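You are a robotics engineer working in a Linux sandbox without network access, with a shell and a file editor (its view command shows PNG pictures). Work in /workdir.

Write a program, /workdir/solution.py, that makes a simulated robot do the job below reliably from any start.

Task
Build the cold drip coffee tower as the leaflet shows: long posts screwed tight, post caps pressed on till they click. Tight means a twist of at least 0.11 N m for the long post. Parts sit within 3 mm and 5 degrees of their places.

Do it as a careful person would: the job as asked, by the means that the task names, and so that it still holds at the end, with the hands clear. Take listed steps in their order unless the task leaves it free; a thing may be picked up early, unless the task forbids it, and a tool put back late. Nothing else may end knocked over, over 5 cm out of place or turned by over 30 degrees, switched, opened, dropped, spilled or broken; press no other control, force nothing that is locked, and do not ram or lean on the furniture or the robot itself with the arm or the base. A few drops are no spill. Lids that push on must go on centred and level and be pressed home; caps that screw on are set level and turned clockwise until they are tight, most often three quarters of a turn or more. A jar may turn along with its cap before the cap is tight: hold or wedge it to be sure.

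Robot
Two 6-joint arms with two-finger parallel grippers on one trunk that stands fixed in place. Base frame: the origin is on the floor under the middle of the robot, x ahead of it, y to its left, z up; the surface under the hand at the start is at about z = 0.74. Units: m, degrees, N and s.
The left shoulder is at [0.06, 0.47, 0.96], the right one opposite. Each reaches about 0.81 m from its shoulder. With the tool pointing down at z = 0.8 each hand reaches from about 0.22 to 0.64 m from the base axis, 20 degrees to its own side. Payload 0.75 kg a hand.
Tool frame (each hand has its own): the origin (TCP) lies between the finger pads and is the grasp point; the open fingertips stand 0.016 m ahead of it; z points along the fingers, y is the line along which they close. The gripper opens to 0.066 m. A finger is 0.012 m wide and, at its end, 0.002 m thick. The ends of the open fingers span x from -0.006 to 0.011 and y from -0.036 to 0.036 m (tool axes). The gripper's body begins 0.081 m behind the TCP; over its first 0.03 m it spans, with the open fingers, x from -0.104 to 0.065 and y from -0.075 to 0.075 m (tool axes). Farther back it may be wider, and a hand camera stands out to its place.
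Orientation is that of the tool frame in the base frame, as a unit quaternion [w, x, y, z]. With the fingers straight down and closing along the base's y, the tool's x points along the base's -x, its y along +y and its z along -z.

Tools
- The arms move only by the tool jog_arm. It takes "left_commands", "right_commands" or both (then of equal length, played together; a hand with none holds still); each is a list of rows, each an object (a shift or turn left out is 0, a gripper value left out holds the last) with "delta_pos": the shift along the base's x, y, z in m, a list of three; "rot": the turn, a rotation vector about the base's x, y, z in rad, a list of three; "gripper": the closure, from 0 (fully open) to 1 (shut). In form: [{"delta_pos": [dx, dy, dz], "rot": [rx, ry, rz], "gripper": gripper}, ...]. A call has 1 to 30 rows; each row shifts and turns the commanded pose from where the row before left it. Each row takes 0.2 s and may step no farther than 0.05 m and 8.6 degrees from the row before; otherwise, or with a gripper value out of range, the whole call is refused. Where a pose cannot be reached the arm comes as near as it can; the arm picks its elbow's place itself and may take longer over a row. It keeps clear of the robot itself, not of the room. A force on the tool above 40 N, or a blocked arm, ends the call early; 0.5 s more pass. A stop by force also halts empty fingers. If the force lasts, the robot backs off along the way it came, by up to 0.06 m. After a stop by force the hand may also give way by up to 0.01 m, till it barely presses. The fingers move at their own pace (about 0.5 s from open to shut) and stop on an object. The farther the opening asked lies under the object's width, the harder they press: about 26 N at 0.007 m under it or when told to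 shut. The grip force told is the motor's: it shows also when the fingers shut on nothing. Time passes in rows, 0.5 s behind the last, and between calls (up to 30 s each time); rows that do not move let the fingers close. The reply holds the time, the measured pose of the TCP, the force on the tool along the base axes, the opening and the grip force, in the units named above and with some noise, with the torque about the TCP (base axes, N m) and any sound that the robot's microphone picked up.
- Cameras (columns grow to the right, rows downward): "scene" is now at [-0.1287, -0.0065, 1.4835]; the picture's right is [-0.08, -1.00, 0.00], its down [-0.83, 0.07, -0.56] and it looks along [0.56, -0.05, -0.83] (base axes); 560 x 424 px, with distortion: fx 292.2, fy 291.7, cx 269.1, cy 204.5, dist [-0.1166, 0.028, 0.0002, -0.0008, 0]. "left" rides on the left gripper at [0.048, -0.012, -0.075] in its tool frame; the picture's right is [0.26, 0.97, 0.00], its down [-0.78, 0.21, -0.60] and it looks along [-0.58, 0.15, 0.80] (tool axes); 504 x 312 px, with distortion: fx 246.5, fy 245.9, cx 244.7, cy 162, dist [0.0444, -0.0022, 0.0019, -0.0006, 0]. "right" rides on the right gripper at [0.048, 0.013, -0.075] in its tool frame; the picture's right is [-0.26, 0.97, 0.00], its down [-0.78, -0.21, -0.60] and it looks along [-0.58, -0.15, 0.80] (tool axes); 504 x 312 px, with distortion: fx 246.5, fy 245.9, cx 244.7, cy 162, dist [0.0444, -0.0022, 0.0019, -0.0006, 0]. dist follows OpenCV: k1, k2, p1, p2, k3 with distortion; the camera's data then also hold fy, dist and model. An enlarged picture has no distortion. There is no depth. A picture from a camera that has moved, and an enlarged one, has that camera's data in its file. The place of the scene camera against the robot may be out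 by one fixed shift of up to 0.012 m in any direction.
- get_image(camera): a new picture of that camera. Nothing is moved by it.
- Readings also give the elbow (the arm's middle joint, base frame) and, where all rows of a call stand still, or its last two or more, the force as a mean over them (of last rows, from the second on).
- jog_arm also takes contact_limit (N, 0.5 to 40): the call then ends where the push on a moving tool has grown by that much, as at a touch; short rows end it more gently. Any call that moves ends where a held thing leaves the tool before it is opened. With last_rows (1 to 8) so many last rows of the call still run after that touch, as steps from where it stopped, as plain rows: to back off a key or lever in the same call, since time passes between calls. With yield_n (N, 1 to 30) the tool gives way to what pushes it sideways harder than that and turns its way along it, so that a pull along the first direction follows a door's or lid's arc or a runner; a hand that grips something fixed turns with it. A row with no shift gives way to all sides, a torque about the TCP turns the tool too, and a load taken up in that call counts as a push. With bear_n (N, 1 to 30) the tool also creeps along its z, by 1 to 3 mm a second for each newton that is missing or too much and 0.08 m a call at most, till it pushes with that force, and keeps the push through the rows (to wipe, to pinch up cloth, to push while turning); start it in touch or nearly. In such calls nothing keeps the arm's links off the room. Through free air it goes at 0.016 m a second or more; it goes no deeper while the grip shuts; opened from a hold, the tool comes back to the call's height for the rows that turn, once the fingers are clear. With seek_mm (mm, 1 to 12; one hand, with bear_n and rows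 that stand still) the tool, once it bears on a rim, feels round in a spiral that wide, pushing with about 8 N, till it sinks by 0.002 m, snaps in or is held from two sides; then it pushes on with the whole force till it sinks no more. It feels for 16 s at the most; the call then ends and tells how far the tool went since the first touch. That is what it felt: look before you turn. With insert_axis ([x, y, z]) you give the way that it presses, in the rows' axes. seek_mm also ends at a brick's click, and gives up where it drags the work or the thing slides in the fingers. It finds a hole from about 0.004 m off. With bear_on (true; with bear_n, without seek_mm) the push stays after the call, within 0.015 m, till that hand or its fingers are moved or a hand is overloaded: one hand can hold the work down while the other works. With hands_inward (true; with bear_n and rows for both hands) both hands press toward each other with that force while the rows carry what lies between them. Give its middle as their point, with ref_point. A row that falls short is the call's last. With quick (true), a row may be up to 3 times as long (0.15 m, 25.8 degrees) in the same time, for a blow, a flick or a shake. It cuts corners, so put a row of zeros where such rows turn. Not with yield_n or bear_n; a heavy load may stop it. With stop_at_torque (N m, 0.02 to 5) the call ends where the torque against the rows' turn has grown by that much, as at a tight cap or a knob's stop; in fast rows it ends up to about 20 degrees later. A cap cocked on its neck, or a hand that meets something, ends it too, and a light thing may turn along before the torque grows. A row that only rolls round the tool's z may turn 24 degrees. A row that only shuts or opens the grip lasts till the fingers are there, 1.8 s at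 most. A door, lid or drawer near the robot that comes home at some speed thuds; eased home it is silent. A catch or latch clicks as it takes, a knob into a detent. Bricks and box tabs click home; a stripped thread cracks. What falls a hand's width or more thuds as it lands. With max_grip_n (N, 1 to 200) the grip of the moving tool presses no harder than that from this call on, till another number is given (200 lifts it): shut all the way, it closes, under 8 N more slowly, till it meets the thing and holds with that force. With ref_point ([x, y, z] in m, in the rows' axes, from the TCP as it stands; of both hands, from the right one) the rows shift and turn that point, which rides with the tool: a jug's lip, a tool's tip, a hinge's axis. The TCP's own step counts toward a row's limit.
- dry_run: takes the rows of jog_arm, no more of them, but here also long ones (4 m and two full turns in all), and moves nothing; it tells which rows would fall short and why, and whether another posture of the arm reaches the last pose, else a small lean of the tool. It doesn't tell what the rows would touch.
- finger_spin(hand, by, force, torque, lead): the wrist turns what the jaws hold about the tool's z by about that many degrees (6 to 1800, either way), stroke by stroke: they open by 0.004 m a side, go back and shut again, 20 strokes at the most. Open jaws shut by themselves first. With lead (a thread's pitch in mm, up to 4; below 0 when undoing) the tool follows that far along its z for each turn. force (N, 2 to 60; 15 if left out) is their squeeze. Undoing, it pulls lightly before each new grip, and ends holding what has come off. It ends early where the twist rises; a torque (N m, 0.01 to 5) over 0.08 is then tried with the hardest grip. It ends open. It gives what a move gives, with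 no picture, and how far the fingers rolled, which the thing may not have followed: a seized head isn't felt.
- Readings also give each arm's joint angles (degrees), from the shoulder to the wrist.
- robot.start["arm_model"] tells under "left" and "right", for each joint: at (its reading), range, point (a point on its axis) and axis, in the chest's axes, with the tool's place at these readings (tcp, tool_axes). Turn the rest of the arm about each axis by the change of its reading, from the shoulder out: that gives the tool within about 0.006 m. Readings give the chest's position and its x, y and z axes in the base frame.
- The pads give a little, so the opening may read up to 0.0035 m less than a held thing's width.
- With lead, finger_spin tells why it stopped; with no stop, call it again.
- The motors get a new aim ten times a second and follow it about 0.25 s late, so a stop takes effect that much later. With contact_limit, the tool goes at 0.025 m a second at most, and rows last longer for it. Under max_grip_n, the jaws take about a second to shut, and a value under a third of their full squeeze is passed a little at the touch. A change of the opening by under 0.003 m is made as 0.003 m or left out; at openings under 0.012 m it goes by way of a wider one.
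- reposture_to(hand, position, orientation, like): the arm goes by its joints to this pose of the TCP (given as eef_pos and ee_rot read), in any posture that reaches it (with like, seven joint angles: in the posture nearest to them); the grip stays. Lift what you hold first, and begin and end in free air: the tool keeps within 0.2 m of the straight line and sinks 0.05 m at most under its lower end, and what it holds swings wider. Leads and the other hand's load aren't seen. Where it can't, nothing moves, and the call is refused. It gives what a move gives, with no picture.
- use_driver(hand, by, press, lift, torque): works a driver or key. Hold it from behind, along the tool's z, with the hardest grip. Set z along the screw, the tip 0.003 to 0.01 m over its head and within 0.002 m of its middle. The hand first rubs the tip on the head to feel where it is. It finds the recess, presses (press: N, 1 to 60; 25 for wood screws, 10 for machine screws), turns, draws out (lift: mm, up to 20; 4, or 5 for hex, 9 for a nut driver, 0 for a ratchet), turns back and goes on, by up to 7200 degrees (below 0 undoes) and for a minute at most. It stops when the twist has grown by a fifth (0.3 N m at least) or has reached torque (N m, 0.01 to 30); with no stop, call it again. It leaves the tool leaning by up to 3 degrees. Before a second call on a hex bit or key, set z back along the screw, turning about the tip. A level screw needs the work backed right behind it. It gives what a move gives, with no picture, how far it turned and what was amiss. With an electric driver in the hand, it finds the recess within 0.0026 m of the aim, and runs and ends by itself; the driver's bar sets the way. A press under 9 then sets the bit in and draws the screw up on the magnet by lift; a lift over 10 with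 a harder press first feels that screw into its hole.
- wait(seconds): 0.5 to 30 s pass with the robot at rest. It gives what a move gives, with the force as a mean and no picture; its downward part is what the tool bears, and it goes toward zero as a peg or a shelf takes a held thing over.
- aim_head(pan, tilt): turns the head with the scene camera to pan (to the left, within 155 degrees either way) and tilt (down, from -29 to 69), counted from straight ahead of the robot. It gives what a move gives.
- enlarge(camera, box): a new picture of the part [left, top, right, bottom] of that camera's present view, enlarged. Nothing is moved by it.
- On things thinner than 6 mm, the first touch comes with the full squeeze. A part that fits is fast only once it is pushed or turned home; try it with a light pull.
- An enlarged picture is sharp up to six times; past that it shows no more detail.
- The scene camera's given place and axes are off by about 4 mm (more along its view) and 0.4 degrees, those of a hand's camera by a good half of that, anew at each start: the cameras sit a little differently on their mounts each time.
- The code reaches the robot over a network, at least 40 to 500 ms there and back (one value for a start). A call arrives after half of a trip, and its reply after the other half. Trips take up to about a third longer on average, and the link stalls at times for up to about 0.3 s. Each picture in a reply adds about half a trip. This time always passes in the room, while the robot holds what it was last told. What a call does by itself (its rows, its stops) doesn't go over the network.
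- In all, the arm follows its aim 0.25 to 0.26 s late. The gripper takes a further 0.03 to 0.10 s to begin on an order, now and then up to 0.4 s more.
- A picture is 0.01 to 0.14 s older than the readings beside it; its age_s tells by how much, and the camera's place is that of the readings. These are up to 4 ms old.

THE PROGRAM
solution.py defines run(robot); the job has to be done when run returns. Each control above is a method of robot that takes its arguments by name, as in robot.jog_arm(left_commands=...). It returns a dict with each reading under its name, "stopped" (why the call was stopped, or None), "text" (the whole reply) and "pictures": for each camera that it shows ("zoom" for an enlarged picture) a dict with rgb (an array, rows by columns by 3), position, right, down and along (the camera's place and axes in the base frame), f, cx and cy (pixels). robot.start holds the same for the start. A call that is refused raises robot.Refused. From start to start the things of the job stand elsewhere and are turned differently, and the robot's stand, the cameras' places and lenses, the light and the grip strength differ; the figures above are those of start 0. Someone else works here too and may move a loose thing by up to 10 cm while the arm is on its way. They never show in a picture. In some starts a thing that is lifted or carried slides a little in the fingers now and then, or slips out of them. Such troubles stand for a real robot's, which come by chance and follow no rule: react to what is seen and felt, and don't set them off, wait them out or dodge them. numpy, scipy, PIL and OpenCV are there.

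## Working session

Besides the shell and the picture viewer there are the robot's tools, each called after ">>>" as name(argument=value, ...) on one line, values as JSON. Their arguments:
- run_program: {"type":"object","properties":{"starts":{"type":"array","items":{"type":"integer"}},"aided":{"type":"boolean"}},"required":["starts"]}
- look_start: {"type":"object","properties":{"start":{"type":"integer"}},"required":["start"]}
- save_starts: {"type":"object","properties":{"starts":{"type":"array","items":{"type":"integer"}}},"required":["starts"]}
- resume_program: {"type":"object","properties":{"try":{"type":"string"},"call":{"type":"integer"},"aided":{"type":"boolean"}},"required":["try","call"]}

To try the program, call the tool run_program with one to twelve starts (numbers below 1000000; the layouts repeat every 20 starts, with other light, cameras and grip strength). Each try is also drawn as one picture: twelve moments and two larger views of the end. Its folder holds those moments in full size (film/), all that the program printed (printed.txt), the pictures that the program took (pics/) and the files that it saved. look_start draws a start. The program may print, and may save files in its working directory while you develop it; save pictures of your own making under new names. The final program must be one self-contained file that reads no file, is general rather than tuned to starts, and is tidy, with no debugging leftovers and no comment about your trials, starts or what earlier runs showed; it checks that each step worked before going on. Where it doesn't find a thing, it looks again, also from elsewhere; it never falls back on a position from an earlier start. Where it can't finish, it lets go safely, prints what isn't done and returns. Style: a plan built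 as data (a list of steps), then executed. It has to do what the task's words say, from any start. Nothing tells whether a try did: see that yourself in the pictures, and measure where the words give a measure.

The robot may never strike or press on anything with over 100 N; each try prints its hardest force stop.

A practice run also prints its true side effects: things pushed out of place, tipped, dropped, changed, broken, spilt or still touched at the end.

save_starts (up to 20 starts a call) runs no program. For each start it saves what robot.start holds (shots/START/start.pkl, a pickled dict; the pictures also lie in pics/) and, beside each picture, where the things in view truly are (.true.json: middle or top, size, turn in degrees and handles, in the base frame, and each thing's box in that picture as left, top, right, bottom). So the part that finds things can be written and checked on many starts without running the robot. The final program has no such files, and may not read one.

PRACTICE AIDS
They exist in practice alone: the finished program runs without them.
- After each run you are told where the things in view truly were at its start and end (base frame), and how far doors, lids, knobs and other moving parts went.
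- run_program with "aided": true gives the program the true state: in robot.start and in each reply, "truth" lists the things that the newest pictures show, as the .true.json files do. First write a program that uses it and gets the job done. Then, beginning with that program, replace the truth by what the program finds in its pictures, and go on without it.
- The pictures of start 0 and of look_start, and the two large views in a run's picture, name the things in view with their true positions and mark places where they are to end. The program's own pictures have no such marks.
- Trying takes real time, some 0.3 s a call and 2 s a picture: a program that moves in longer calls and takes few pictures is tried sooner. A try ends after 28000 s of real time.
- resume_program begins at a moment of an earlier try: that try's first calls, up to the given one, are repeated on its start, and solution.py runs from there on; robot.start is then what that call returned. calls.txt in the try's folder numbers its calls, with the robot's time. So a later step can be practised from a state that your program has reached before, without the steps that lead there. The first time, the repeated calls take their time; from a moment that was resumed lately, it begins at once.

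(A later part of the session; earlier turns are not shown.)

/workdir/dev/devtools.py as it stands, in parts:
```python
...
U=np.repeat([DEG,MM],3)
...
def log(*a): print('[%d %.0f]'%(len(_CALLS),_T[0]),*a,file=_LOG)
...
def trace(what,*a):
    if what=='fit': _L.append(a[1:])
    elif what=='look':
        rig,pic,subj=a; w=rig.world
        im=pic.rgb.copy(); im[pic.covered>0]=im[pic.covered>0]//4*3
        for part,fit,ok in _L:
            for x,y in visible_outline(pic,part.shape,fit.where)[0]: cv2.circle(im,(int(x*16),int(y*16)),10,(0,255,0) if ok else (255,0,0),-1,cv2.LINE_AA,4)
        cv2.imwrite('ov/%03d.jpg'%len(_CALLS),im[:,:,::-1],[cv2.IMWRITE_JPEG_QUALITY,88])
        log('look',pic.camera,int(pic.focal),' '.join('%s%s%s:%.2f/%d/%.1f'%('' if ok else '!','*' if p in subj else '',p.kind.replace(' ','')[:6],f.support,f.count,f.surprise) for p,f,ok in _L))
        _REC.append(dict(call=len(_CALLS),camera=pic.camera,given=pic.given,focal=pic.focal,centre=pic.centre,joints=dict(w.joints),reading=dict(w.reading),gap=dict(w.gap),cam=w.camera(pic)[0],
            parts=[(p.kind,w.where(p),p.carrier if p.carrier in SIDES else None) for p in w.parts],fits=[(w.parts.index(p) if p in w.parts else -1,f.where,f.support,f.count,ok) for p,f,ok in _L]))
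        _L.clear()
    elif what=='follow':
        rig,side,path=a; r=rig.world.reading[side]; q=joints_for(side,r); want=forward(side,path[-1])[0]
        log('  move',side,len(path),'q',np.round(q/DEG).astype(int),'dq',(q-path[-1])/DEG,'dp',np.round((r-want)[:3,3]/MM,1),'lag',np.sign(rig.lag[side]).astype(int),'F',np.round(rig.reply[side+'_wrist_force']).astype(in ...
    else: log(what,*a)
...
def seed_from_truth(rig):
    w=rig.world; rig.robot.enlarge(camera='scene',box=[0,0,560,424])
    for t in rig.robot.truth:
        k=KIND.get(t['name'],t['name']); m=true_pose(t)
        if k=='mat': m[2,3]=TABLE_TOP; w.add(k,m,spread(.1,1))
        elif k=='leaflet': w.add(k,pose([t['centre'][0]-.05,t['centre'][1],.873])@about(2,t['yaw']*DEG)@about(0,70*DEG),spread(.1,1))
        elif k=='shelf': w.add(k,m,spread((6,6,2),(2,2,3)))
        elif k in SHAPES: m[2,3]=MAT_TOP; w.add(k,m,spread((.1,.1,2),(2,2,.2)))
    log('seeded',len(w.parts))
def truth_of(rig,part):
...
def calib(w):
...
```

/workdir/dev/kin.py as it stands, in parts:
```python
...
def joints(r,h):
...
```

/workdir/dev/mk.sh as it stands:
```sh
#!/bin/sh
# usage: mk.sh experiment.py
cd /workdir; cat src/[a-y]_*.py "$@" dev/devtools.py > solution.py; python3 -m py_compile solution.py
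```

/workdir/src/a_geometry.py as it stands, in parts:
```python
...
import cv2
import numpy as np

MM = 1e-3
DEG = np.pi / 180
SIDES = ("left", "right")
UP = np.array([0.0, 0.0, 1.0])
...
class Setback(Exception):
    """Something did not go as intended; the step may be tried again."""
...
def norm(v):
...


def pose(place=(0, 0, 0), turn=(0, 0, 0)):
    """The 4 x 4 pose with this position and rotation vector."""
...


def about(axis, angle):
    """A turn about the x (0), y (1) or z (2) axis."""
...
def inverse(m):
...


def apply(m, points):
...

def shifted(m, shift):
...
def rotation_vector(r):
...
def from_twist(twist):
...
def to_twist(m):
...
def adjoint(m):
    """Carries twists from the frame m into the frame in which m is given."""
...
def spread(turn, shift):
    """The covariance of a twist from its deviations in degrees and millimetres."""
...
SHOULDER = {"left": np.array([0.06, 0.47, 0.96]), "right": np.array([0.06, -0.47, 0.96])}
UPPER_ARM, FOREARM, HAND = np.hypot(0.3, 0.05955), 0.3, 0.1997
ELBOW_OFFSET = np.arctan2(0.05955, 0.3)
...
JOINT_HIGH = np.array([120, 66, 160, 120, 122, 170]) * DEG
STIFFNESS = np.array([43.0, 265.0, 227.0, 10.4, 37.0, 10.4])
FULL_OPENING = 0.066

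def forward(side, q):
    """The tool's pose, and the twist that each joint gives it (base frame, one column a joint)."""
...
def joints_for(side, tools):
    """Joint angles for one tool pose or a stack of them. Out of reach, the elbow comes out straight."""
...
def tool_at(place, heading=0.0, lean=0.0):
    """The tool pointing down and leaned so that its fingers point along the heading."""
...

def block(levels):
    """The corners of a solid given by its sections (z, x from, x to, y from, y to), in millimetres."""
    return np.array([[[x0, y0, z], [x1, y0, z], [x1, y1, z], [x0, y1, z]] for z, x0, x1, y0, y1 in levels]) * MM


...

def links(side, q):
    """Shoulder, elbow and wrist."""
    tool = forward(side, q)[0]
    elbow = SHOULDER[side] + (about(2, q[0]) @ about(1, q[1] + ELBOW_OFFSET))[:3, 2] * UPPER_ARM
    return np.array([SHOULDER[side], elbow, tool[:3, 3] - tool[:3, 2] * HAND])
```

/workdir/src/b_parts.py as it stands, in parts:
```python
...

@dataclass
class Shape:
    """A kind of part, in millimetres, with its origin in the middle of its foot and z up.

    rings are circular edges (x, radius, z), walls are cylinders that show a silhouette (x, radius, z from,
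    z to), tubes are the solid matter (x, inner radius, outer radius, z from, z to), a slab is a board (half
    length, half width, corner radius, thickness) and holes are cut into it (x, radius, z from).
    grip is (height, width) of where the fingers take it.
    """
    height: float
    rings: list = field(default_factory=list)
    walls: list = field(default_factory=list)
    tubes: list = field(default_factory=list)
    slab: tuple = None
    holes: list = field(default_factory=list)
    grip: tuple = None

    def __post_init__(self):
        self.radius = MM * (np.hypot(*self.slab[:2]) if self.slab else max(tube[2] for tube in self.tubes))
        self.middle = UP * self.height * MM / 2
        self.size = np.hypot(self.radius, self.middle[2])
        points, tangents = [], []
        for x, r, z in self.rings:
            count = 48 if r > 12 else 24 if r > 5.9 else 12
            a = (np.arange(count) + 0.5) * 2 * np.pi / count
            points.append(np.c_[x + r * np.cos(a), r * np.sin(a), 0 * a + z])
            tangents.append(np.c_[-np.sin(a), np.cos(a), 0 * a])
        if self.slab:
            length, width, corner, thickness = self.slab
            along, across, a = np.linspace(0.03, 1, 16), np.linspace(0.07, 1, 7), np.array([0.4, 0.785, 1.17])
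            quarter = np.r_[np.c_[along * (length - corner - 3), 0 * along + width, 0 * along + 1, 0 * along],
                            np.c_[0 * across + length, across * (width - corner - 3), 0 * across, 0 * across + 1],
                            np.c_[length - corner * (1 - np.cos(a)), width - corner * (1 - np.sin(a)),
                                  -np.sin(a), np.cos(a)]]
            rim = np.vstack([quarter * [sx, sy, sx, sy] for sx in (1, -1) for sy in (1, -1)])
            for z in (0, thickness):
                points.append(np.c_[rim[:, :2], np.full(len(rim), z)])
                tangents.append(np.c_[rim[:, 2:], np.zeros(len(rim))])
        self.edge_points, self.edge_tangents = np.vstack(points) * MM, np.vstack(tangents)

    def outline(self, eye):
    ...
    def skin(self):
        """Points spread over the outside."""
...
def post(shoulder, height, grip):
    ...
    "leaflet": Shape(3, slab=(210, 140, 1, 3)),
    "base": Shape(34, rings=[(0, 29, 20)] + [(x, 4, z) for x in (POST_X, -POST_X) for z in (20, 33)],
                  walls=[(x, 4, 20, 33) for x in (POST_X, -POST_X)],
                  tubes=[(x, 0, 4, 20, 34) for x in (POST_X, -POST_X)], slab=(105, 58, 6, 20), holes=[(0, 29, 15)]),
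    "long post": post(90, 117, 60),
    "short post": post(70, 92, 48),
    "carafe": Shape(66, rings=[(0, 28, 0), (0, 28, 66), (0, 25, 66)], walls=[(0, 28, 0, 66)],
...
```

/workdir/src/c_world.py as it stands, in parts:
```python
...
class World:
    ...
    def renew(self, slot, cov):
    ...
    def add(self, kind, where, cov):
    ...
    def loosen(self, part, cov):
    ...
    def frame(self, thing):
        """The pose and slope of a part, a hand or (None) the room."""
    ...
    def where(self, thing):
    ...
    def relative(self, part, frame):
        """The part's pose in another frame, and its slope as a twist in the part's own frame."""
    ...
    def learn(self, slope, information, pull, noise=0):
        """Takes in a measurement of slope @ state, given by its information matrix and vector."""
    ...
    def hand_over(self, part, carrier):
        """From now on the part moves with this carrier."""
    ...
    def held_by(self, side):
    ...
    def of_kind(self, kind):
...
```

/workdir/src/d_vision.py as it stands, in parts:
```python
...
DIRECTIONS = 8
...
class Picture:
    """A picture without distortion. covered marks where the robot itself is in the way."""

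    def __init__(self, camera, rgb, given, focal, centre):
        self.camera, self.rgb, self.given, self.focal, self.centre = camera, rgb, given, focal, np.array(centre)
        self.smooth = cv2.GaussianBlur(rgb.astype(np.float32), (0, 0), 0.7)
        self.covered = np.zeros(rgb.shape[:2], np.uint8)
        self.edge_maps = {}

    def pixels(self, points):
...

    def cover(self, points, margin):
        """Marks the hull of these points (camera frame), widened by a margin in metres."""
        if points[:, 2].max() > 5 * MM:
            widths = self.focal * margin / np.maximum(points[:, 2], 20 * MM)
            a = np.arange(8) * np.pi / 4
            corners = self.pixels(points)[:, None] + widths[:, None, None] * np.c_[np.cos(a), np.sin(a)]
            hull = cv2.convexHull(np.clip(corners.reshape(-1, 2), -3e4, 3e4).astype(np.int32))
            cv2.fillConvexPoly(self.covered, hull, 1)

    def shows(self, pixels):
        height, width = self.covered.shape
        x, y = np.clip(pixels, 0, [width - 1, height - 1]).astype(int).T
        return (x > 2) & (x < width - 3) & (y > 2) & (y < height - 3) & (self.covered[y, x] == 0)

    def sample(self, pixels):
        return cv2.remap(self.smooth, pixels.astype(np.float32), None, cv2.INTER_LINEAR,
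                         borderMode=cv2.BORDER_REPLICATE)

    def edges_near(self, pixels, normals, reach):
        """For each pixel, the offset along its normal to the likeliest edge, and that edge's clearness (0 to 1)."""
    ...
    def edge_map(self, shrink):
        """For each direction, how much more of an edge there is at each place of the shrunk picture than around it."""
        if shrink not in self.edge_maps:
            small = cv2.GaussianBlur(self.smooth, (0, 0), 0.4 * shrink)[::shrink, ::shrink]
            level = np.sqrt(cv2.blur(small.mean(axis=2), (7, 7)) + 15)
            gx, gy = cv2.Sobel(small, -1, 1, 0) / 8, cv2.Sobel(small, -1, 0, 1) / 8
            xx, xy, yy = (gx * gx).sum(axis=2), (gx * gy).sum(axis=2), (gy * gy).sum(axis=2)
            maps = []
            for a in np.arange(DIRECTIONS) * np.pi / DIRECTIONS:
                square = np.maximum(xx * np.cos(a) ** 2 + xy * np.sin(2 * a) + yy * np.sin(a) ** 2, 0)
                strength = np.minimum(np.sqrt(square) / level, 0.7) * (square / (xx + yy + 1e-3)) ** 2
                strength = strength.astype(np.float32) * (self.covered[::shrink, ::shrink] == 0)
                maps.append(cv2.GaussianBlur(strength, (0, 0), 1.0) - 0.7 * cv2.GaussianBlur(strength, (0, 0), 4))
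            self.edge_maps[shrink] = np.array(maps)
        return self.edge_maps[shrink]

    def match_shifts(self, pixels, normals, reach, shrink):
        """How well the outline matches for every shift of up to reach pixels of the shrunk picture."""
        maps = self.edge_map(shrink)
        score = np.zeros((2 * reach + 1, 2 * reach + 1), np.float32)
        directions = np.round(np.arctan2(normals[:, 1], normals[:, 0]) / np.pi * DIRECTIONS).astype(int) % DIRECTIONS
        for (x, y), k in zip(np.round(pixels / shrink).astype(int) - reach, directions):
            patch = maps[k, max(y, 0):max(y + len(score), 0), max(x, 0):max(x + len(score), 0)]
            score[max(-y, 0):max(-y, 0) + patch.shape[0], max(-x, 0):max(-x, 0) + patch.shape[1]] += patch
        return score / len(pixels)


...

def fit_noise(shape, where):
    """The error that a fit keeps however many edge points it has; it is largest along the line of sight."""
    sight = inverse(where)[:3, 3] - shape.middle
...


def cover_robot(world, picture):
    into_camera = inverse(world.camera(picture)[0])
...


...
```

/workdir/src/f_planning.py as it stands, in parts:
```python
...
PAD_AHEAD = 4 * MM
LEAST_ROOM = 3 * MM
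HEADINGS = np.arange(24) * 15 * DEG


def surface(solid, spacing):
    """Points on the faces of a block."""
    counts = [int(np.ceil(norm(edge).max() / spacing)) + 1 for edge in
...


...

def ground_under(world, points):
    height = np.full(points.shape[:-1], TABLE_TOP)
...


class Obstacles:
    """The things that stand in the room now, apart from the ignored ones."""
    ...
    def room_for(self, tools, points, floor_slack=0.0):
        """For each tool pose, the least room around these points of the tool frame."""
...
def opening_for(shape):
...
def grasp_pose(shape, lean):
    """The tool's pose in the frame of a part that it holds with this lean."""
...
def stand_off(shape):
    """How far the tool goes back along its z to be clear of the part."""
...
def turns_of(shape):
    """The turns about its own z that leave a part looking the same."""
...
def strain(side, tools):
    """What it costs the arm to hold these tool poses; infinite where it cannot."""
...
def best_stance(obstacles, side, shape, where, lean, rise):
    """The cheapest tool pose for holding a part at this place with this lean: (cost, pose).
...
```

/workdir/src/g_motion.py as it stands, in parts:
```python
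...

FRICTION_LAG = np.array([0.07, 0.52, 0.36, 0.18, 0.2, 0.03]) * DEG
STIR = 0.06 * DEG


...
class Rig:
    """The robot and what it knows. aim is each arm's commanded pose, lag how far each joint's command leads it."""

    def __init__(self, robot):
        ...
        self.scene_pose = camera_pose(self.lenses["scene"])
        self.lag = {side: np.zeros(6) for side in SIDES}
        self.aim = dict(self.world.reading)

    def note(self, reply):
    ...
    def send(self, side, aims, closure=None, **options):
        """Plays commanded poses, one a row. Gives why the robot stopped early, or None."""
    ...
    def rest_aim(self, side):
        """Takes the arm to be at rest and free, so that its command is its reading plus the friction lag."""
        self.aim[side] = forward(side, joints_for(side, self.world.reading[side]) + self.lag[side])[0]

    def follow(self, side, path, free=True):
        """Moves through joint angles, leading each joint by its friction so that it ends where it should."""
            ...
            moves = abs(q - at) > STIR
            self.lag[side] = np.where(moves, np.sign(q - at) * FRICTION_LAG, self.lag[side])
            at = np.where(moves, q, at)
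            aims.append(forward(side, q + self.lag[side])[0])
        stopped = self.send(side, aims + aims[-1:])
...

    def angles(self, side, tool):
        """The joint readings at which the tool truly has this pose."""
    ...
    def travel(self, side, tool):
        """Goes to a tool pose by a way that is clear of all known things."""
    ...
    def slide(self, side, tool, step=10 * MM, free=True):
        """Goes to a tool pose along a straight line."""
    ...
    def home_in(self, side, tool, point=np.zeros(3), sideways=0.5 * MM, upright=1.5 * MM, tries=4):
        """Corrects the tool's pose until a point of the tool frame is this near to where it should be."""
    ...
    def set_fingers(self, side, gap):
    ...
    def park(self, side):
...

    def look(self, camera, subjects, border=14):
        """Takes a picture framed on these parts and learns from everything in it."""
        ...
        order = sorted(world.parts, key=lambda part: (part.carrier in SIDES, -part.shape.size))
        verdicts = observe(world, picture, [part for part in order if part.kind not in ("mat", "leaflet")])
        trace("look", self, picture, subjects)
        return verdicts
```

```bash
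cd /workdir/src; python3 - <<'E'
import re
s=open('a_geometry.py').read()
s=s[:s.index('def block(levels):')]
s=s.replace('import numpy as np\n','import numpy as np\nfrom scipy.spatial import ConvexHull\nfrom scipy.spatial.transform import Rotation\n')
s=s.replace('STIFFNESS = np.array([43.0, 265.0, 227.0, 10.4, 37.0, 10.4])\n','')
s+='''def links(side, q):
    """Shoulder, elbow and wrist."""
    tool = forward(side, q)[0]
    elbow = SHOULDER[side] + (about(2, q[0]) @ about(1, q[1] + ELBOW_OFFSET))[:3, 2] * UPPER_ARM
    return np.array([SHOULDER[side], elbow, tool[:3, 3] - tool[:3, 2] * HAND])


class Block:
    """A convex piece of the robot between two sections (z, x from, x to, y from, y to), in millimetres."""

    def __init__(self, *sections, spacing=21):
        ends = MM * np.array([[[x0, y0, z], [x1, y0, z], [x1, y1, z], [x0, y1, z]] for z, x0, x1, y0, y1 in sections])
        corners = ends.reshape(-1, 3)
        self.faces = ConvexHull(corners).equations
        self.middle = corners.mean(axis=0)
        self.size = norm(corners - self.middle).max()
        counts = [int(np.ceil(norm(edge).max() / MM / spacing)) + 1
                  for edge in (ends[:, 1] - ends[:, 0], ends[:, 3] - ends[:, 0], ends[1] - ends[0])]
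        u, v, w = [grid.reshape(-1, 1) for grid in np.meshgrid(*[np.linspace(0, 1, n) for n in counts])]
        first, last = [(1 - v) * ((1 - u) * e[0] + u * e[1]) + v * ((1 - u) * e[3] + u * e[2]) for e in ends]
        self.skin = ((1 - w) * first + w * last)[(u * (1 - u) * v * (1 - v) * w * (1 - w) == 0).ravel()]

    def hides(self, points, eye, grown):
        """Which points this block, grown by so many millimetres, hides from the eye."""
        beyond = points @ self.faces[:, :3].T + self.faces[:, 3] - grown * MM
        rate = (eye - points) @ self.faces[:, :3].T + 1e-12
        enters = np.where(rate < 0, -beyond / rate, 0).max(axis=1)
        leaves = np.where(rate > 0, -beyond / rate, 1).min(axis=1)
        return np.maximum(enters, 0) < np.minimum(leaves, 1)


FINGER_BLOCKS = [Block((16, -6, 6, 0, 3), (-42, -18, 19, 1, 23), spacing=11),
                 Block((-42, -22, 22, 1, 26), (-81, -22, 22, 0, 28), spacing=15)]
BODY_BLOCKS = [Block((-78, -24, 24, -75, 75), (-120, -24, 24, -75, 75)),
               Block((-72, 38, 66, -26, 26), (-100, 38, 66, -26, 26)),
               Block((-88, -106, -50, -26, 26), (-150, -106, -25, -26, 26)),
               Block((-120, -30, 30, -32, 32), (-225, -30, 30, -32, 32))]
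LINK_BLOCK = Block((-40, -45, 45, -45, 45), (340, -45, 45, -45, 45))


def finger_blocks(gap):
    """The blocks of both fingers, each with its pose in the tool frame."""
    return [(block, about(2, angle) @ pose([0, gap / 2, 0])) for block in FINGER_BLOCKS for angle in (0, np.pi)]


def hand_points(gap):
    return np.vstack([apply(where, block.skin) for block, where in finger_blocks(gap)]
                     + [block.skin for block in BODY_BLOCKS])


def frame_along(start, end):
    """A pose at start whose z points to end."""
    z = (end - start) / norm(end - start)
    return pose(start) @ about(2, np.arctan2(z[1], z[0])) @ about(1, np.arccos(np.clip(z[2], -1, 1)))

'''
open('a_geometry.py','w').write(s)

s=open('b_parts.py').read()
s=s.replace('''    "base": Shape(34''','''    "peg": Shape(11, rings=[(0, 4, 11)], tubes=[(0, 0, 4, 0, 11)]),
    "base": Shape(34''')
s=s.replace('post(90, 117, 60)','post(90, 117, 66)').replace('post(70, 92, 48)','post(70, 92, 52)')
open('b_parts.py','w').write(s)

s=open('d_vision.py').read()
s=s.replace('''    """A picture without distortion. covered marks where the robot itself is in the way."""''','''    """A picture without distortion, with its camera's pose as the robot gave it."""''')
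s=s.replace('''        self.covered = np.zeros(rgb.shape[:2], np.uint8)
''','''        self.size = np.array(rgb.shape[1::-1])
''')
s=s[:s.index('    def cover(self')]+'''    def shows(self, pixels):
        return np.all((pixels > 2) & (pixels < self.size - 3), axis=-1)

'''+s[s.index('    def sample(self'):]
s=s.replace("strength = strength.astype(np.float32) * (self.covered[::shrink, ::shrink] == 0)\n","strength = strength.astype(np.float32)\n")
s=s[:s.index('    def match_shifts(')]+'''    def match(self, pixels, normals, shrink):
        """How well each of a stack of outlines, all with these normals, lies on edges."""
        maps = self.edge_map(shrink)
        directions = np.round(np.arctan2(normals[:, 1], normals[:, 0]) / np.pi * DIRECTIONS).astype(int) % DIRECTIONS
        x, y = np.moveaxis(np.clip(pixels / shrink + 0.5, 0, np.array(maps.shape[:0:-1]) - 1).astype(int), -1, 0)
        return (maps[directions, y, x] * self.shows(pixels)).mean(axis=-1)


@dataclass
class Outline:
    """The visible edge points of a shape, their pixels and normals, and how a twist moves them along the normals."""
    points: np.ndarray
    pixels: np.ndarray
    normals: np.ndarray
    slope: np.ndarray


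@dataclass
class Fit:
    """A shape's pose in a camera's frame. support is the share of its visible outline that lies on edges."""
    where: np.ndarray
    information: np.ndarray
    pull: np.ndarray
    support: float
    count: int
    surprise: float

    @property
    def good(self):
        return self.support > 0.6 + 3 / self.count and self.surprise < 5.5

    def evidence(self, cov):
        """The log likelihood of the fit, up to a constant, if the pose was as unsure as cov says."""
        widening = np.eye(6) + self.information @ cov
        return (self.pull @ cov @ np.linalg.solve(widening, self.pull) - np.linalg.slogdet(widening)[1]) / 2


def visible_outline(picture, shape, where, blockers=()):
    eye = inverse(where)[:3, 3]
    points, tangents = shape.outline(eye)
    seen = apply(where, points)
    keep = (seen[:, 2] > 15 * MM) & picture.shows(picture.pixels(seen)) & ~shape.hides(points, eye)
    for other, into_other in blockers:
        keep[keep] = ~other.hides(apply(into_other, seen[keep]), into_other[:3, 3], grown=1.0)
    points, seen = points[keep], seen[keep]
    pixels = picture.pixels(seen)
    along = picture.pixels(seen + 1e-4 * tangents[keep] @ where[:3, :3].T) - pixels
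    normals = along @ [[0, 1], [-1, 0]] / (norm(along)[:, None] + 1e-12)
    push = np.c_[normals, -(normals * seen[:, :2]).sum(axis=1) / seen[:, 2]] * picture.focal / seen[:, 2:]
    push = push @ where[:3, :3]
    return Outline(points, pixels, normals, np.c_[np.cross(points, push), push])


def likely_twists(picture, outline, expected, cov):
    """Searches a grid over the poses that cov allows. Gives the best few, and the grid's step in pixels."""
    root = np.linalg.cholesky(cov)
    _, sizes, axes = np.linalg.svd(outline.slope @ root / np.sqrt(len(outline.slope)), full_matrices=False)
    step = 1.0
    while np.prod(2 * np.floor(3.3 * sizes / step) + 1) > 12000:
        step *= 1.15
    cells = np.stack(np.meshgrid(*[np.arange(-n, n + 1) for n in np.floor(3.3 * sizes / step)]), -1).reshape(-1, 6)
    sigmas = cells * step / (sizes + 1e-9)
    cells, sigmas = cells[norm(sigmas) < 3.6], sigmas[norm(sigmas) < 3.6]
    twists = sigmas @ axes @ root.T
    few = slice(None, None, 1 + len(outline.points) // 90)
    moved = outline.points[few] @ Rotation.from_rotvec(twists[:, :3]).as_matrix().transpose(0, 2, 1)
    pixels = picture.pixels(apply(expected, moved + twists[:, None, 3:]))
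    score = picture.match(pixels, outline.normals[few], int(min(step + 0.3, 5))) * np.exp(-0.03 * norm(sigmas) ** 2)
    best = []
    while len(best) < 3 and score.max() > -1:
        best.append(twists[score.argmax()])
        score[norm(cells - cells[score.argmax()]) < 2.5] = -1
    return best, step


def refine(picture, shape, expected, prior, blockers, twist, reach):
    """Gauss-Newton steps from a first twist, looking for edges ever nearer to the outline."""
    for _ in range(10):
        outline = visible_outline(picture, shape, expected @ from_twist(twist), blockers)
        count, slope = len(outline.points), outline.slope
        if count < 14:
            return None
        tolerance = np.hypot(0.9, 0.25 * MM * np.median(norm(slope[:, 3:])))
        reach = max(reach, 2 * tolerance)
        offsets, clear = picture.edges_near(outline.pixels, outline.normals, reach)
        weights = clear / (1 + (offsets / (0.3 * reach)) ** 2) / (0.45 * tolerance) ** 2 * min(1, 50 / count)
        information = slope.T @ (slope * weights[:, None])
        pull = information @ twist + slope.T @ (weights * offsets)
        change = np.linalg.solve(prior + information, pull) - twist
        twist = twist + change
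        if reach <= 2.1 * tolerance and abs(slope @ change).max() < 0.15 * tolerance:
            break
        reach *= 0.7
    support = np.mean(np.minimum(2 * clear, 1) * (abs(offsets - slope @ change) < tolerance))
    return Fit(expected @ from_twist(twist), information, pull, support, count, np.sqrt(twist @ prior @ twist))


def fit_outline(picture, shape, expected, cov, blockers=()):
    """Fits the shape near its expected pose, which is as unsure as cov says. None if too little of it shows."""
    outline = visible_outline(picture, shape, expected, blockers)
    if len(outline.points) < 14:
        return None
    doubt = np.sqrt(np.percentile(((outline.slope @ cov) * outline.slope).sum(axis=1), 80))
    starts = [(np.zeros(6), min(3 * doubt, 6))]
    if doubt > 2:
        twists, step = likely_twists(picture, outline, expected, cov)
        starts += [(twist, min(2 + 2 * step, 14)) for twist in twists]
    fits = [refine(picture, shape, expected, np.linalg.inv(cov), blockers, *start) for start in starts]
    return max(filter(None, fits), default=None,
               key=lambda fit: (fit.support - 0.4) * fit.count ** 0.25 - 0.006 * fit.surprise ** 2)


'''+s[s.index('def fit_noise('):s.index('def cover_robot(')]+'''def robot_blocks(world, camera):
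    """The blocks of the robot that a camera may see, with their poses."""
    blocks = []
    for side in SIDES:
        hand = world.where(side)
        blocks += [(block, hand @ where) for block, where in finger_blocks(world.gap[side])]
        if side != camera:
            shoulder, elbow, wrist = links(side, world.joints[side])
            blocks += [(block, hand) for block in BODY_BLOCKS]
            blocks += [(LINK_BLOCK, frame_along(shoulder, elbow)), (LINK_BLOCK, frame_along(elbow, wrist))]
    return blocks


def blockers_among(solids, camera, shape, where):
    """Those of the solids that may stand between the camera and the shape, each with the camera's pose in its frame."""
    eye = camera[:3, 3]
    sight = apply(where, shape.middle) - eye
    found = []
    for solid, place in solids:
        offset = apply(place, solid.middle) - eye
        if norm(offset - sight * np.clip(offset @ sight / (sight @ sight), 0, 1)) < shape.size + solid.size:
            found.append((solid, inverse(place) @ camera))
    return found


def observe(world, picture, parts, slack):
    """Learns from each of the parts whose outline fits the picture well, and gives {part: fit} for all that
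    should show. slack holds, for some parts, how far they may have moved since they were last seen."""
    world.renew(world.shake, spread(0.04, 0.1))
    robot = robot_blocks(world, picture.camera)
    fits = {}
    for part in parts:
        camera = world.camera(picture)
        expected, slope = world.relative(part, camera)
        middle = apply(expected, part.shape.middle)
        scale = picture.focal / max(middle[2], 0.02)
        off_centre = norm(picture.pixels(middle) - picture.size / 2)
        if middle[2] < 0 or off_centre > 360 + scale * part.shape.size or scale * MM < 1.1:
            continue
        others = [(other.shape, world.where(other)) for other in world.parts if other is not part and other.kind != "mat"]
        blockers = blockers_among(robot + others, camera[0], part.shape, camera[0] @ expected)
        noise = fit_noise(part.shape, expected)
        cov = slope @ world.cov @ slope.T + noise
        fit = fit_outline(picture, part.shape, expected, cov + slack.get(part, 0), blockers)
        if fit is None:
            continue
        fits[part] = fit
        moved = fit.good and part in slack and fit.evidence(cov + slack[part]) > fit.evidence(cov) + 2
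        trace("fit", picture, part, fit, blockers, moved)
        if moved:
            world.loosen(part, slack[part])
        if fit.good:
            world.learn(slope, fit.information, fit.pull, noise)
    return fits

'''
open('d_vision.py','w').write(s)

s=open('f_planning.py').read()
s=s[:s.index('def surface(')]+s[s.index('def ground_under('):]
s+='''
@dataclass
class Leg:
    """One carry: the hand, its pose in the part's frame as it takes it, and the part's pose as it is put down."""
    cost: float
    side: str
    grasp: np.ndarray
    end: np.ndarray
    relay: bool = False


def stances(obstacles, shape, where, grips, rise):
    """{(side, lean): (cost, tool pose)} for those of the grips that work at this place."""
    found = {grip: best_stance(obstacles, grip[0], shape, where, grip[1], rise) for grip in grips}
    return {grip: stance for grip, stance in found.items() if stance[0] < np.inf}


def cheapest_leg(shape, start, takes, puts):
    legs = []
    for side, lean in takes.keys() & puts.keys():
        (take_cost, take), (put_cost, put) = takes[side, lean], puts[side, lean]
        cost = take_cost + put_cost + (lean / (40 * DEG)) ** 2 * (2 if shape.slab else 1)
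        legs.append(Leg(cost, side, inverse(start) @ take, put @ inverse(grasp_pose(shape, lean))))
    return min(legs, key=lambda leg: leg.cost, default=None)


def free_spots(world, obstacles, shape):
    """Poses on the mat where the part can stand clear of everything else, nearest to both arms first."""
    mat = world.of_kind("mat")[0]
    half = np.array(mat.shape.slab[:2]) * MM - 6 * MM
    grid = np.stack(np.meshgrid(*[np.arange(-h, h, 0.02) for h in half], [mat.shape.height * MM]), -1).reshape(-1, 3)
    places = apply(world.where(mat), grid)
    turns = HEADINGS[:12:2] if shape.slab else [0]
    spots = np.array([pose(place, UP * turn) for place in places for turn in turns])
    points = shape.skin() @ spots[:, :3, :3].transpose(0, 2, 1) + spots[:, None, :3, 3]
    on_mat = np.all(abs(apply(inverse(world.where(mat)), points)[..., :2]) < half, axis=(1, 2))
    spots, room = spots[on_mat], obstacles.room(points[on_mat]).min(axis=1)
    return spots[room > 12 * MM], room[room > 12 * MM]


def plan_leg(world, part, goal, rise, leans):
    """How to carry the part to its goal, or else to a spot on the mat from which it can be taken there."""
    shape, start, obstacles = part.shape, world.where(part), Obstacles(world, [part])
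    grips = [(side, lean) for side in SIDES for lean in LEANS]
    takes = stances(obstacles, shape, start, grips, LIFT)
    puts = stances(obstacles, shape, goal, [grip for grip in grips if grip[1] in leans], rise)
    best = cheapest_leg(shape, start, takes, puts)
    if takes and puts and (best is None or best.cost > RELAY_COST):
        spots, room = free_spots(world, obstacles, shape)
        crowding = (np.maximum(30 * MM - room, 0) / (12 * MM)) ** 2
        bound = crowding + sum(np.min([strain(side, spots[:, None] @ turns_of(shape) @ grasp_pose(shape, lean)).min(axis=1)
                                       + (lean / (40 * DEG)) ** 2 for side, lean in group], axis=0) for group in (takes, puts))
        for k in np.argsort(bound)[:40]:
            if bound[k] + RELAY_COST >= (best.cost if best else np.inf):
                break
            there = stances(obstacles, shape, spots[k], takes.keys() | puts.keys(), LIFT)
            first, second = cheapest_leg(shape, start, takes, there), cheapest_leg(shape, spots[k], there, puts)
            if first and second:
                first.cost, first.relay = first.cost + second.cost + crowding[k] + RELAY_COST, True
                best = first if best is None or first.cost < best.cost else best
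    if best is None:
        raise Setback(f"no way to carry the {part.kind}")
    return best

'''
s=s.replace("HEADINGS = np.arange(24) * 15 * DEG\n","HEADINGS = np.arange(24) * 15 * DEG\nLEANS = tuple(np.array([0, 10, 20, 30, 40, 50, -10, -20, -30, -40, -50]) * DEG)\nLIFT = 0.035\nRELAY_COST = 5.0\n")
open('f_planning.py','w').write(s)

s=open('g_motion.py').read()
s=s.replace('''FRICTION_LAG = np.array([0.07, 0.52, 0.36, 0.18, 0.2, 0.03]) * DEG
STIR = 0.06 * DEG
''','''STIFFNESS = np.array([130.0, 190.0, 190.0, 45.0, 90.0, 40.0])
STIR = 0.06 * DEG


def joint_lead(side, q, ways):
    """How far the joints' commands must lead them when they last moved these ways (-1 to 1)."""
    reach = norm((links(side, q)[2] - SHOULDER[side])[:2])
    friction = np.array([0.07, 1.4 * reach, 0.38, 0.16, 0.2, 0.04])
    return (ways * friction + [0, -1.2 * reach, 0.3, 0, -0.8, 0]) * DEG
''')
s=s.replace('''aim is each arm's commanded pose, lag how far each joint's command leads it."""''','''aim is each arm's commanded pose, ways how each joint last moved."""''')
s=s.replace('''        self.lag = {side: np.zeros(6) for side in SIDES}
        self.aim = dict(self.world.reading)
''','''        self.ways = {side: np.zeros(6) for side in SIDES}
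        self.aim = {}
        for side in SIDES:
            self.rest_aim(side)
''')
s=s.replace('''        self.aim[side] = forward(side, joints_for(side, self.world.reading[side]) + self.lag[side])[0]
''','''        self.aim[side] = self.command(side, joints_for(side, self.world.reading[side]))

    def command(self, side, q):
        return forward(side, q + joint_lead(side, q, self.ways[side]))[0]
''')
s=s.replace('''            self.lag[side] = np.where(moves, np.sign(q - at) * FRICTION_LAG, self.lag[side])
''','''            self.ways[side] = np.where(moves, np.sign(q - at), self.ways[side])
''')
s=s.replace("aims.append(forward(side, q + self.lag[side])[0])","aims.append(self.command(side, q))")
s=s.replace("def look(self, camera, subjects, border=14):","def look(self, camera, subjects, border=14, slack=None):")
s=s.replace('''        verdicts = observe(world, picture, [part for part in order if part.kind not in ("mat", "leaflet")])
        trace("look", self, picture, subjects)
        return verdicts
''','''        fits = observe(world, picture, [part for part in order if part.kind not in ("mat", "leaflet", "peg")], slack or {})
        trace("look", self, picture, subjects)
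        return {part: fit.good for part, fit in fits.items()}
''')
open('g_motion.py','w').write(s)

s=open('../dev/devtools.py').read()
s=s.replace("im=pic.rgb.copy(); im[pic.covered>0]=im[pic.covered>0]//4*3","im=pic.rgb.copy()")
s=s.replace("for part,fit,ok in _L:\n            for x,y in visible_outline(pic,part.shape,fit.where)[0]: cv2.circle(im,(int(x*16),int(y*16)),10,(0,255,0) if ok","for part,fit,bl,mv in _L:\n            for x,y in visible_outline(pic,part.shape,fit.where,bl).pixels: cv2.circle(im,(int(x*16),int(y*16)),10,(0,255,0) if fit.good")
s=s.replace("""('' if ok else '!','*' if p in subj else '',p.kind.replace(' ','')[:6],f.support,f.count,f.surprise) for p,f,ok in _L""","""('MOVED ' if mv else '' if f.good else '!','*' if p in subj else '',p.kind.replace(' ','')[:6],f.support,f.count,f.surprise) for p,f,bl,mv in _L""")
s=s.replace("f.count,ok) for p,f,ok in _L","f.count,f.good) for p,f,bl,mv in _L")
s=s.replace("'lag',np.sign(rig.lag[side]).astype(int)","'w',''.join('-0+'[int(v)+1] for v in rig.ways[side])")
s=s.replace("    log('seeded'","    for p in w.of_kind('long post')+w.of_kind('short post'): w.add('peg',p.local.copy(),spread(0,0))\n    log('seeded'")
open('../dev/devtools.py','w').write(s)
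E
cat > h_skills.py <<'E'

# ---------------------------------------------------------------- skills

NUDGED = spread((0.1, 0.1, 3), (5, 5, 0.1))
SHIFTED = spread((1.5, 1.5, 4), (6, 6, 1.5))


def in_part_frame(part, cov):
    """A covariance about a hand's grip point, in the tool's axes, as one of the held part's own twist."""
    carry = adjoint(inverse(part.local) @ pose(UP * PAD_AHEAD))
    return carry @ cov @ carry.T


def slipped(part):
    return in_part_frame(part, spread((1, 6, 1), (4, 0.3, 6)))


def looking_at(rig, side, point, lean, roll, distance):
    """A tool pose from which the hand's camera sees the point above the fingertips."""
    heading = np.arctan2(*(point - SHOULDER[side])[1::-1])
    tool = tool_at(np.zeros(3), heading, lean) @ about(2, roll)
    return shifted(tool, point - apply(tool @ rig.mount[side], np.array([0, -0.38, 0.92]) * distance))


def calibrate(rig, side):
    """Looks at the parts from several sides, which shows the errors of the arm and of its camera."""
    world = rig.world
    obstacles, base = Obstacles(world), world.of_kind("base")[0]
    large = [part for part in world.parts if part.kind in ("base", "shelf", "carafe", "filter cup", "water cup", "long post")]
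    large.sort(key=lambda part: norm(world.where(part)[:3, 3] - world.where(base)[:3, 3]))
    for lean, roll in ((10, 0), (30, 0), (15, 70), (30, 160), (15, -70), (-10, 0)):
        for part in large:
            tool = looking_at(rig, side, apply(world.where(part), part.shape.middle), lean * DEG, roll * DEG, 0.25)
            if strain(side, tool) < 6 and obstacles.room_for(tool[None], hand_points(FULL_OPENING))[0] > 0.025:
                rig.travel(side, tool)
                rig.look(side, [part], border=45)
                break


def close_on(rig, side, part):
    """Shuts the fingers and checks that they hold the part."""
    world = rig.world
    gap = rig.set_fingers(side, 0)
    if not -5 < gap / MM - part.shape.grip[1] < 2:
        raise Setback(f"the fingers did not close on the {part.kind}")
    world.hand_over(part, side)
    world.loosen(part, in_part_frame(part, spread((0.7, 0.3, 1), (0.3, 1, 0.3))))


def pick_up(rig, side, part, grasp):
    world = rig.world
    planned = world.where(part)

    def tool(back):
        return world.where(part) @ grasp @ pose(-UP * back)

    def check():
        if not rig.look(side, [part], 40, {part: SHIFTED}).get(part) or norm((world.where(part) - planned)[:3, 3]) > 0.012:
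            raise Setback(f"the {part.kind} is not where it was")

    back = stand_off(part.shape)
    rig.travel(side, tool(back))
    rig.set_fingers(side, opening_for(part.shape))
    check()
    rig.slide(side, tool(back - 10 * MM))
    rig.slide(side, tool(4 * MM))
    check()
    rig.slide(side, tool(0), step=2 * MM)
    rig.home_in(side, tool(0), sideways=0.8 * MM, tries=2)
    close_on(rig, side, part)
    rig.look(side, [part], 40)
    hand = world.where(side)
    rig.slide(side, shifted(hand, UP * 14 * MM), step=3 * MM)
    rig.slide(side, shifted(hand, UP * LIFT))
    check_hold(rig, side, part)


def check_hold(rig, side, part, others=()):
    """Makes sure that the part is still in the hand, and finds how it sits there."""
    if rig.world.gap[side] < (part.shape.grip[1] - 6) * MM:
        raise Setback(f"the {part.kind} has slipped out")
    slack = {part: slipped(part), **{other: NUDGED for other in others if other.kind == "base"}}
    seen = [rig.look(camera, [part, *others], 20, slack).get(part) for camera in (side, "scene")]
    if not any(seen):
        raise Setback(f"the {part.kind} does not show in the hand")


def wiggle(rig, side, tool, radius):
    """Feels around a tool pose in a spiral, with the wrist alone."""
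    q = rig.angles(side, tool)
    here, twists = forward(side, q)
    point = apply(here, rig.world.held_by(side).local[:3, 3])
    moves = (twists[3:] + np.cross(twists[:3].T, point).T)[:2, [0, 4]]
    path = []
    for k in range(1, 25):
        offset = radius * min(0.25 + k / 20, 1) * np.array([np.cos(k * np.pi / 4), np.sin(k * np.pi / 4)])
        path.append(q.copy())
        path[-1][[0, 4]] += np.linalg.lstsq(moves, offset, rcond=0.2)[0]
    rig.follow(side, path + [q], free=False)


def lower_into(rig, side, part, seat, depth, around):
    """Lowers the held part into its seat. seat() is its pose there, depth how far it goes in."""
    world = rig.world

    def tool(height):
        return shifted(seat(), UP * height) @ inverse(part.local)

    def height():
        return (world.where(part) - seat())[2, 3]

    rig.travel(side, tool(depth + 20 * MM))
    check_hold(rig, side, part, around)
    rig.slide(side, tool(depth + 9 * MM), step=4 * MM)
    for attempt in range(3):
        check_hold(rig, side, part, around)
        for above in (6, 3):
            rig.slide(side, tool(depth + above * MM), step=2 * MM)
        rig.home_in(side, tool(depth + 2.5 * MM), part.local[:3, 3], upright=2.5 * MM, tries=3)
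        trace("aligned", to_twist(inverse(seat()) @ world.where(part)) / U)
        for stage in sorted({max(depth - 7 * MM, -3 * MM), max(depth - 20 * MM, -3 * MM), -3 * MM}, reverse=True):
            rig.slide(side, tool(stage), step=2 * MM, free=False)
            trace("stage", round(stage / MM), to_twist(inverse(seat()) @ world.where(part)) / U)
            if height() > max(stage, -MM) + 3 * MM:
                wiggle(rig, side, tool(stage), 2.5 * MM)
                trace("wiggled", to_twist(inverse(seat()) @ world.where(part)) / U)
            if height() > max(stage, -MM) + 4 * MM:
                break
        else:
            return
        rig.slide(side, tool(depth + 9 * MM), step=3 * MM)
    raise Setback(f"the {part.kind} does not go into its place")


def relax(rig, side):
    """Takes the push off the arm, so that it stays where it is when the fingers open."""
    rig.ways[side][:] = 0
    rig.send(side, [rig.command(side, joints_for(side, rig.world.reading[side]))])


def let_go(rig, side, part, carrier):
    world = rig.world
    relax(rig, side)
    world.hand_over(part, carrier)
    rig.set_fingers(side, opening_for(part.shape))
    rig.rest_aim(side)
    world.loosen(part, spread(1, 1))


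def back_off(rig, side, part):
    rig.slide(side, rig.world.where(side) @ pose(-UP * stand_off(part.shape)))

E
cat > /workdir/dev/x2.py <<'E'
DOG=1200
def run(robot):
    rig=Rig(robot); w=rig.world
    for side in SIDES: rig.park(side)
    seed_from_truth(rig)
    base=w.of_kind('base')[0]
    for p in [base]+w.of_kind('long post')[:1]+w.of_kind('shelf')+w.of_kind('short post')[:1]+w.of_kind('carafe'): rig.look('scene',[p])
    side='left'; calibrate(rig,side); calib(w)
    part=min(w.of_kind('long post'),key=lambda p:norm(w.where(p)[:3,3]-SHOULDER[side]))
    seat=min([pose([x*MM,0,.0245]) for x in (70,-70)],key=lambda m:norm((w.where(base)@m)[:3,3]-SHOULDER[side]))
    leg=plan_leg(w,part,w.where(base)@seat,.03,[0]); log(leg.cost,leg.side,leg.relay)
    pick_up(rig,side,part,leg.grasp); log(truth_of(rig,part))
    seat=inverse(w.where(base))@leg.end
    off=lambda: to_twist(inverse(w.where(base)@seat)@w.where(part))[[0,1,3,4,5]]/U[[0,1,3,4,5]]
    lower_into(rig,side,part,lambda: w.where(base)@seat,.0095,[base])
    check_hold(rig,side,part,[base]); log('off',off(),truth_of(rig,part))
    def roll(to,step,**kw):
        a=rig.aim[side]; d=to*DEG-joints_for(side,a)[5]; n=int(abs(d)/(step*DEG))+1
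        return rig.send(side,[a@about(2,d*(k+1)/n) for k in range(n)]+[a@about(2,d)],**kw)
    def tq(): return (rig.reply[side+'_torque'][2])
    let_go(rig,side,part,base)
    for k in range(7):
        roll(-160,8.4); 
        rig.look(side,[part,base],20,{base:NUDGED,part:SHIFTED}); 
        H=w.where(side); P=w.where(part); tool=frame_along(apply(P,UP*.062),apply(P,-UP)); tool=tool@about(2,rotation_vector((inverse(tool)@H)[:3,:3])[2])
        log('before grip',to_twist(inverse(tool)@H)/U,'off',off(),truth_of(rig,part),truth_of(rig,base))
        rig.home_in(side,tool,sideways=.6*MM,tries=2)
        rig.set_fingers(side,0); T=[round(tq(),2)]
        rig.ways[side][:]=0
        for a in range(-120,161,40):
            roll(a,8.4); T.append(round(tq(),2))
        log('torques',T,'F',rig.reply[side+'_wrist_force'],'hand',(w.where(side)-tool)[:3,3]/MM)
        rig.set_fingers(side,.036)
        rig.look('scene',[part,base],20,{base:NUDGED,part:SHIFTED}); log('off',off(),truth_of(rig,part),truth_of(rig,base))
    back_off(rig,side,part)
E
cd /workdir; dev/mk.sh dev/x2.py; sed -i 's/^def trace.*$/def trace(what,*a):/; s/    if what==.fit.: L.append(a\[1:\])/    if what=="fit": L.append(a[1:])/' dev/common.py
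```

```text
(no output)
```

>>> run_program(starts=[0,2], aided=true)

```text
start 0: the program ran to its end; ended at 341 s after 164 calls; force stops 0; side effects: none; picture: runs/010_start0/film.png
truly, at the start (base frame, m): drip tower base middle [0.418, -0.008, 0.765], turned -91.0 degrees; small carafe middle [0.274, 0.172, 0.781], turned -13.0 degrees; short post middle [0.465, -0.179, 0.794], turned -91.0 degrees; tower shelf middle [0.406, 0.37, 0.753], turned 125.0 degrees; short post middle [0.464, -0.239, 0.794], turned -91.0 degrees; tower shelf middle [0.332, -0.369, 0.754], turned -39.0 degrees; filter cup middle [0.372, 0.233, 0.776], turned -91.0 degrees; stem filter middle [0.255, 0.281, 0.779], turned 75.0 degrees; water cup middle [0.39, -0.161, 0.784], turned -20.0 degrees; wooden lid middle [0.329, -0.251, 0.762], turned -91.0 degrees; long post middle [0.471, 0.161, 0.806], turned -91.0 degrees; post cap middle [0.506, -0.016, 0.757], turned 38.0 degrees; long post middle [0.472, 0.221, 0.806], turned -91.0 degrees; post cap middle [0.289, 0.1, 0.757], turned -165.0 degrees; grey drying mat middle [0.373, -0.007, 0.749], turned -91.0 degrees; coffee tower leaflet middle [0.634, 0.022, 0.873], turned -90.0 degrees
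truly, at the end (base frame, m): drip tower base middle [0.41, 0.037, 0.765], turned -121.0 degrees; small carafe middle [0.274, 0.172, 0.781], turned -13.0 degrees; short post middle [0.465, -0.179, 0.794], turned -91.0 degrees; tower shelf middle [0.406, 0.37, 0.753], turned 125.0 degrees; short post middle [0.464, -0.239, 0.794], turned -91.0 degrees; tower shelf middle [0.332, -0.369, 0.754], turned -39.0 degrees; filter cup middle [0.372, 0.233, 0.776], turned -91.0 degrees; stem filter middle [0.255, 0.281, 0.779], turned 75.0 degrees; water cup middle [0.39, -0.161, 0.784], turned -20.0 degrees; wooden lid middle [0.329, -0.251, 0.762], turned -91.0 degrees; long post middle [0.471, 0.161, 0.806], turned -91.0 degrees; post cap middle [0.534, -0.01, 0.75], turned 106.0 degrees; long post middle [0.446, 0.097, 0.829], turned -78.0 degrees; post cap middle [0.289, 0.1, 0.757], turned -165.0 degrees; grey drying mat middle [0.373, -0.007, 0.749], turned -91.0 degrees; coffee tower leaflet middle [0.641, 0.022, 0.873], turned -88.0 degrees

start 2: the program ran to its end; ended at 288 s after 167 calls; force stops 0; side effects: none; picture: runs/010_start2/film.png
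truly, at the start (base frame, m): drip tower base middle [0.464, 0.016, 0.765], turned -89.0 degrees; small carafe middle [0.3, 0.027, 0.781], turned -81.0 degrees; short post middle [0.518, -0.153, 0.794], turned -89.0 degrees; tower shelf middle [0.361, 0.392, 0.753], turned -137.0 degrees; short post middle [0.52, -0.213, 0.794], turned -89.0 degrees; tower shelf middle [0.493, -0.328, 0.754], turned -68.0 degrees; filter cup middle [0.429, 0.178, 0.776], turned -175.0 degrees; stem filter middle [0.605, 0.348, 0.752], turned 98.0 degrees; water cup middle [0.338, -0.061, 0.784], turned 97.0 degrees; wooden lid middle [0.437, -0.16, 0.762], turned -29.0 degrees; long post middle [0.51, 0.187, 0.806], turned -89.0 degrees; post cap middle [0.371, -0.158, 0.757], turned -48.0 degrees; long post middle [0.508, 0.247, 0.806], turned -89.0 degrees; post cap middle [0.466, 0.251, 0.757], turned 18.0 degrees; grey drying mat middle [0.419, 0.015, 0.749], turned -89.0 degrees; coffee tower leaflet middle [0.7, -0.04, 0.873], turned -87.0 degrees
truly, at the end (base frame, m): drip tower base middle [0.483, 0.02, 0.765], turned -138.0 degrees; small carafe middle [0.3, 0.027, 0.781], turned -81.0 degrees; short post middle [0.518, -0.153, 0.794], turned -89.0 degrees; tower shelf middle [0.361, 0.392, 0.753], turned -137.0 degrees; short post middle [0.52, -0.213, 0.794], turned -89.0 degrees; tower shelf middle [0.493, -0.328, 0.754], turned -68.0 degrees; filter cup middle [0.429, 0.178, 0.776], turned -175.0 degrees; stem filter middle [0.605, 0.348, 0.752], turned 98.0 degrees; water cup middle [0.325, -0.068, 0.784], turned 105.0 degrees; wooden lid middle [0.437, -0.16, 0.762], turned -29.0 degrees; long post middle [0.51, 0.187, 0.806], turned -89.0 degrees; post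 cap middle [0.371, -0.158, 0.757], turned -48.0 degrees; long post middle [0.535, 0.067, 0.829], turned -93.0 degrees; post cap middle [0.466, 0.251, 0.757], turned 18.0 degrees; grey drying mat middle [0.419, 0.015, 0.749], turned -89.0 degrees; coffee tower leaflet middle [0.7, -0.04, 0.873], turned -87.0 degrees
```

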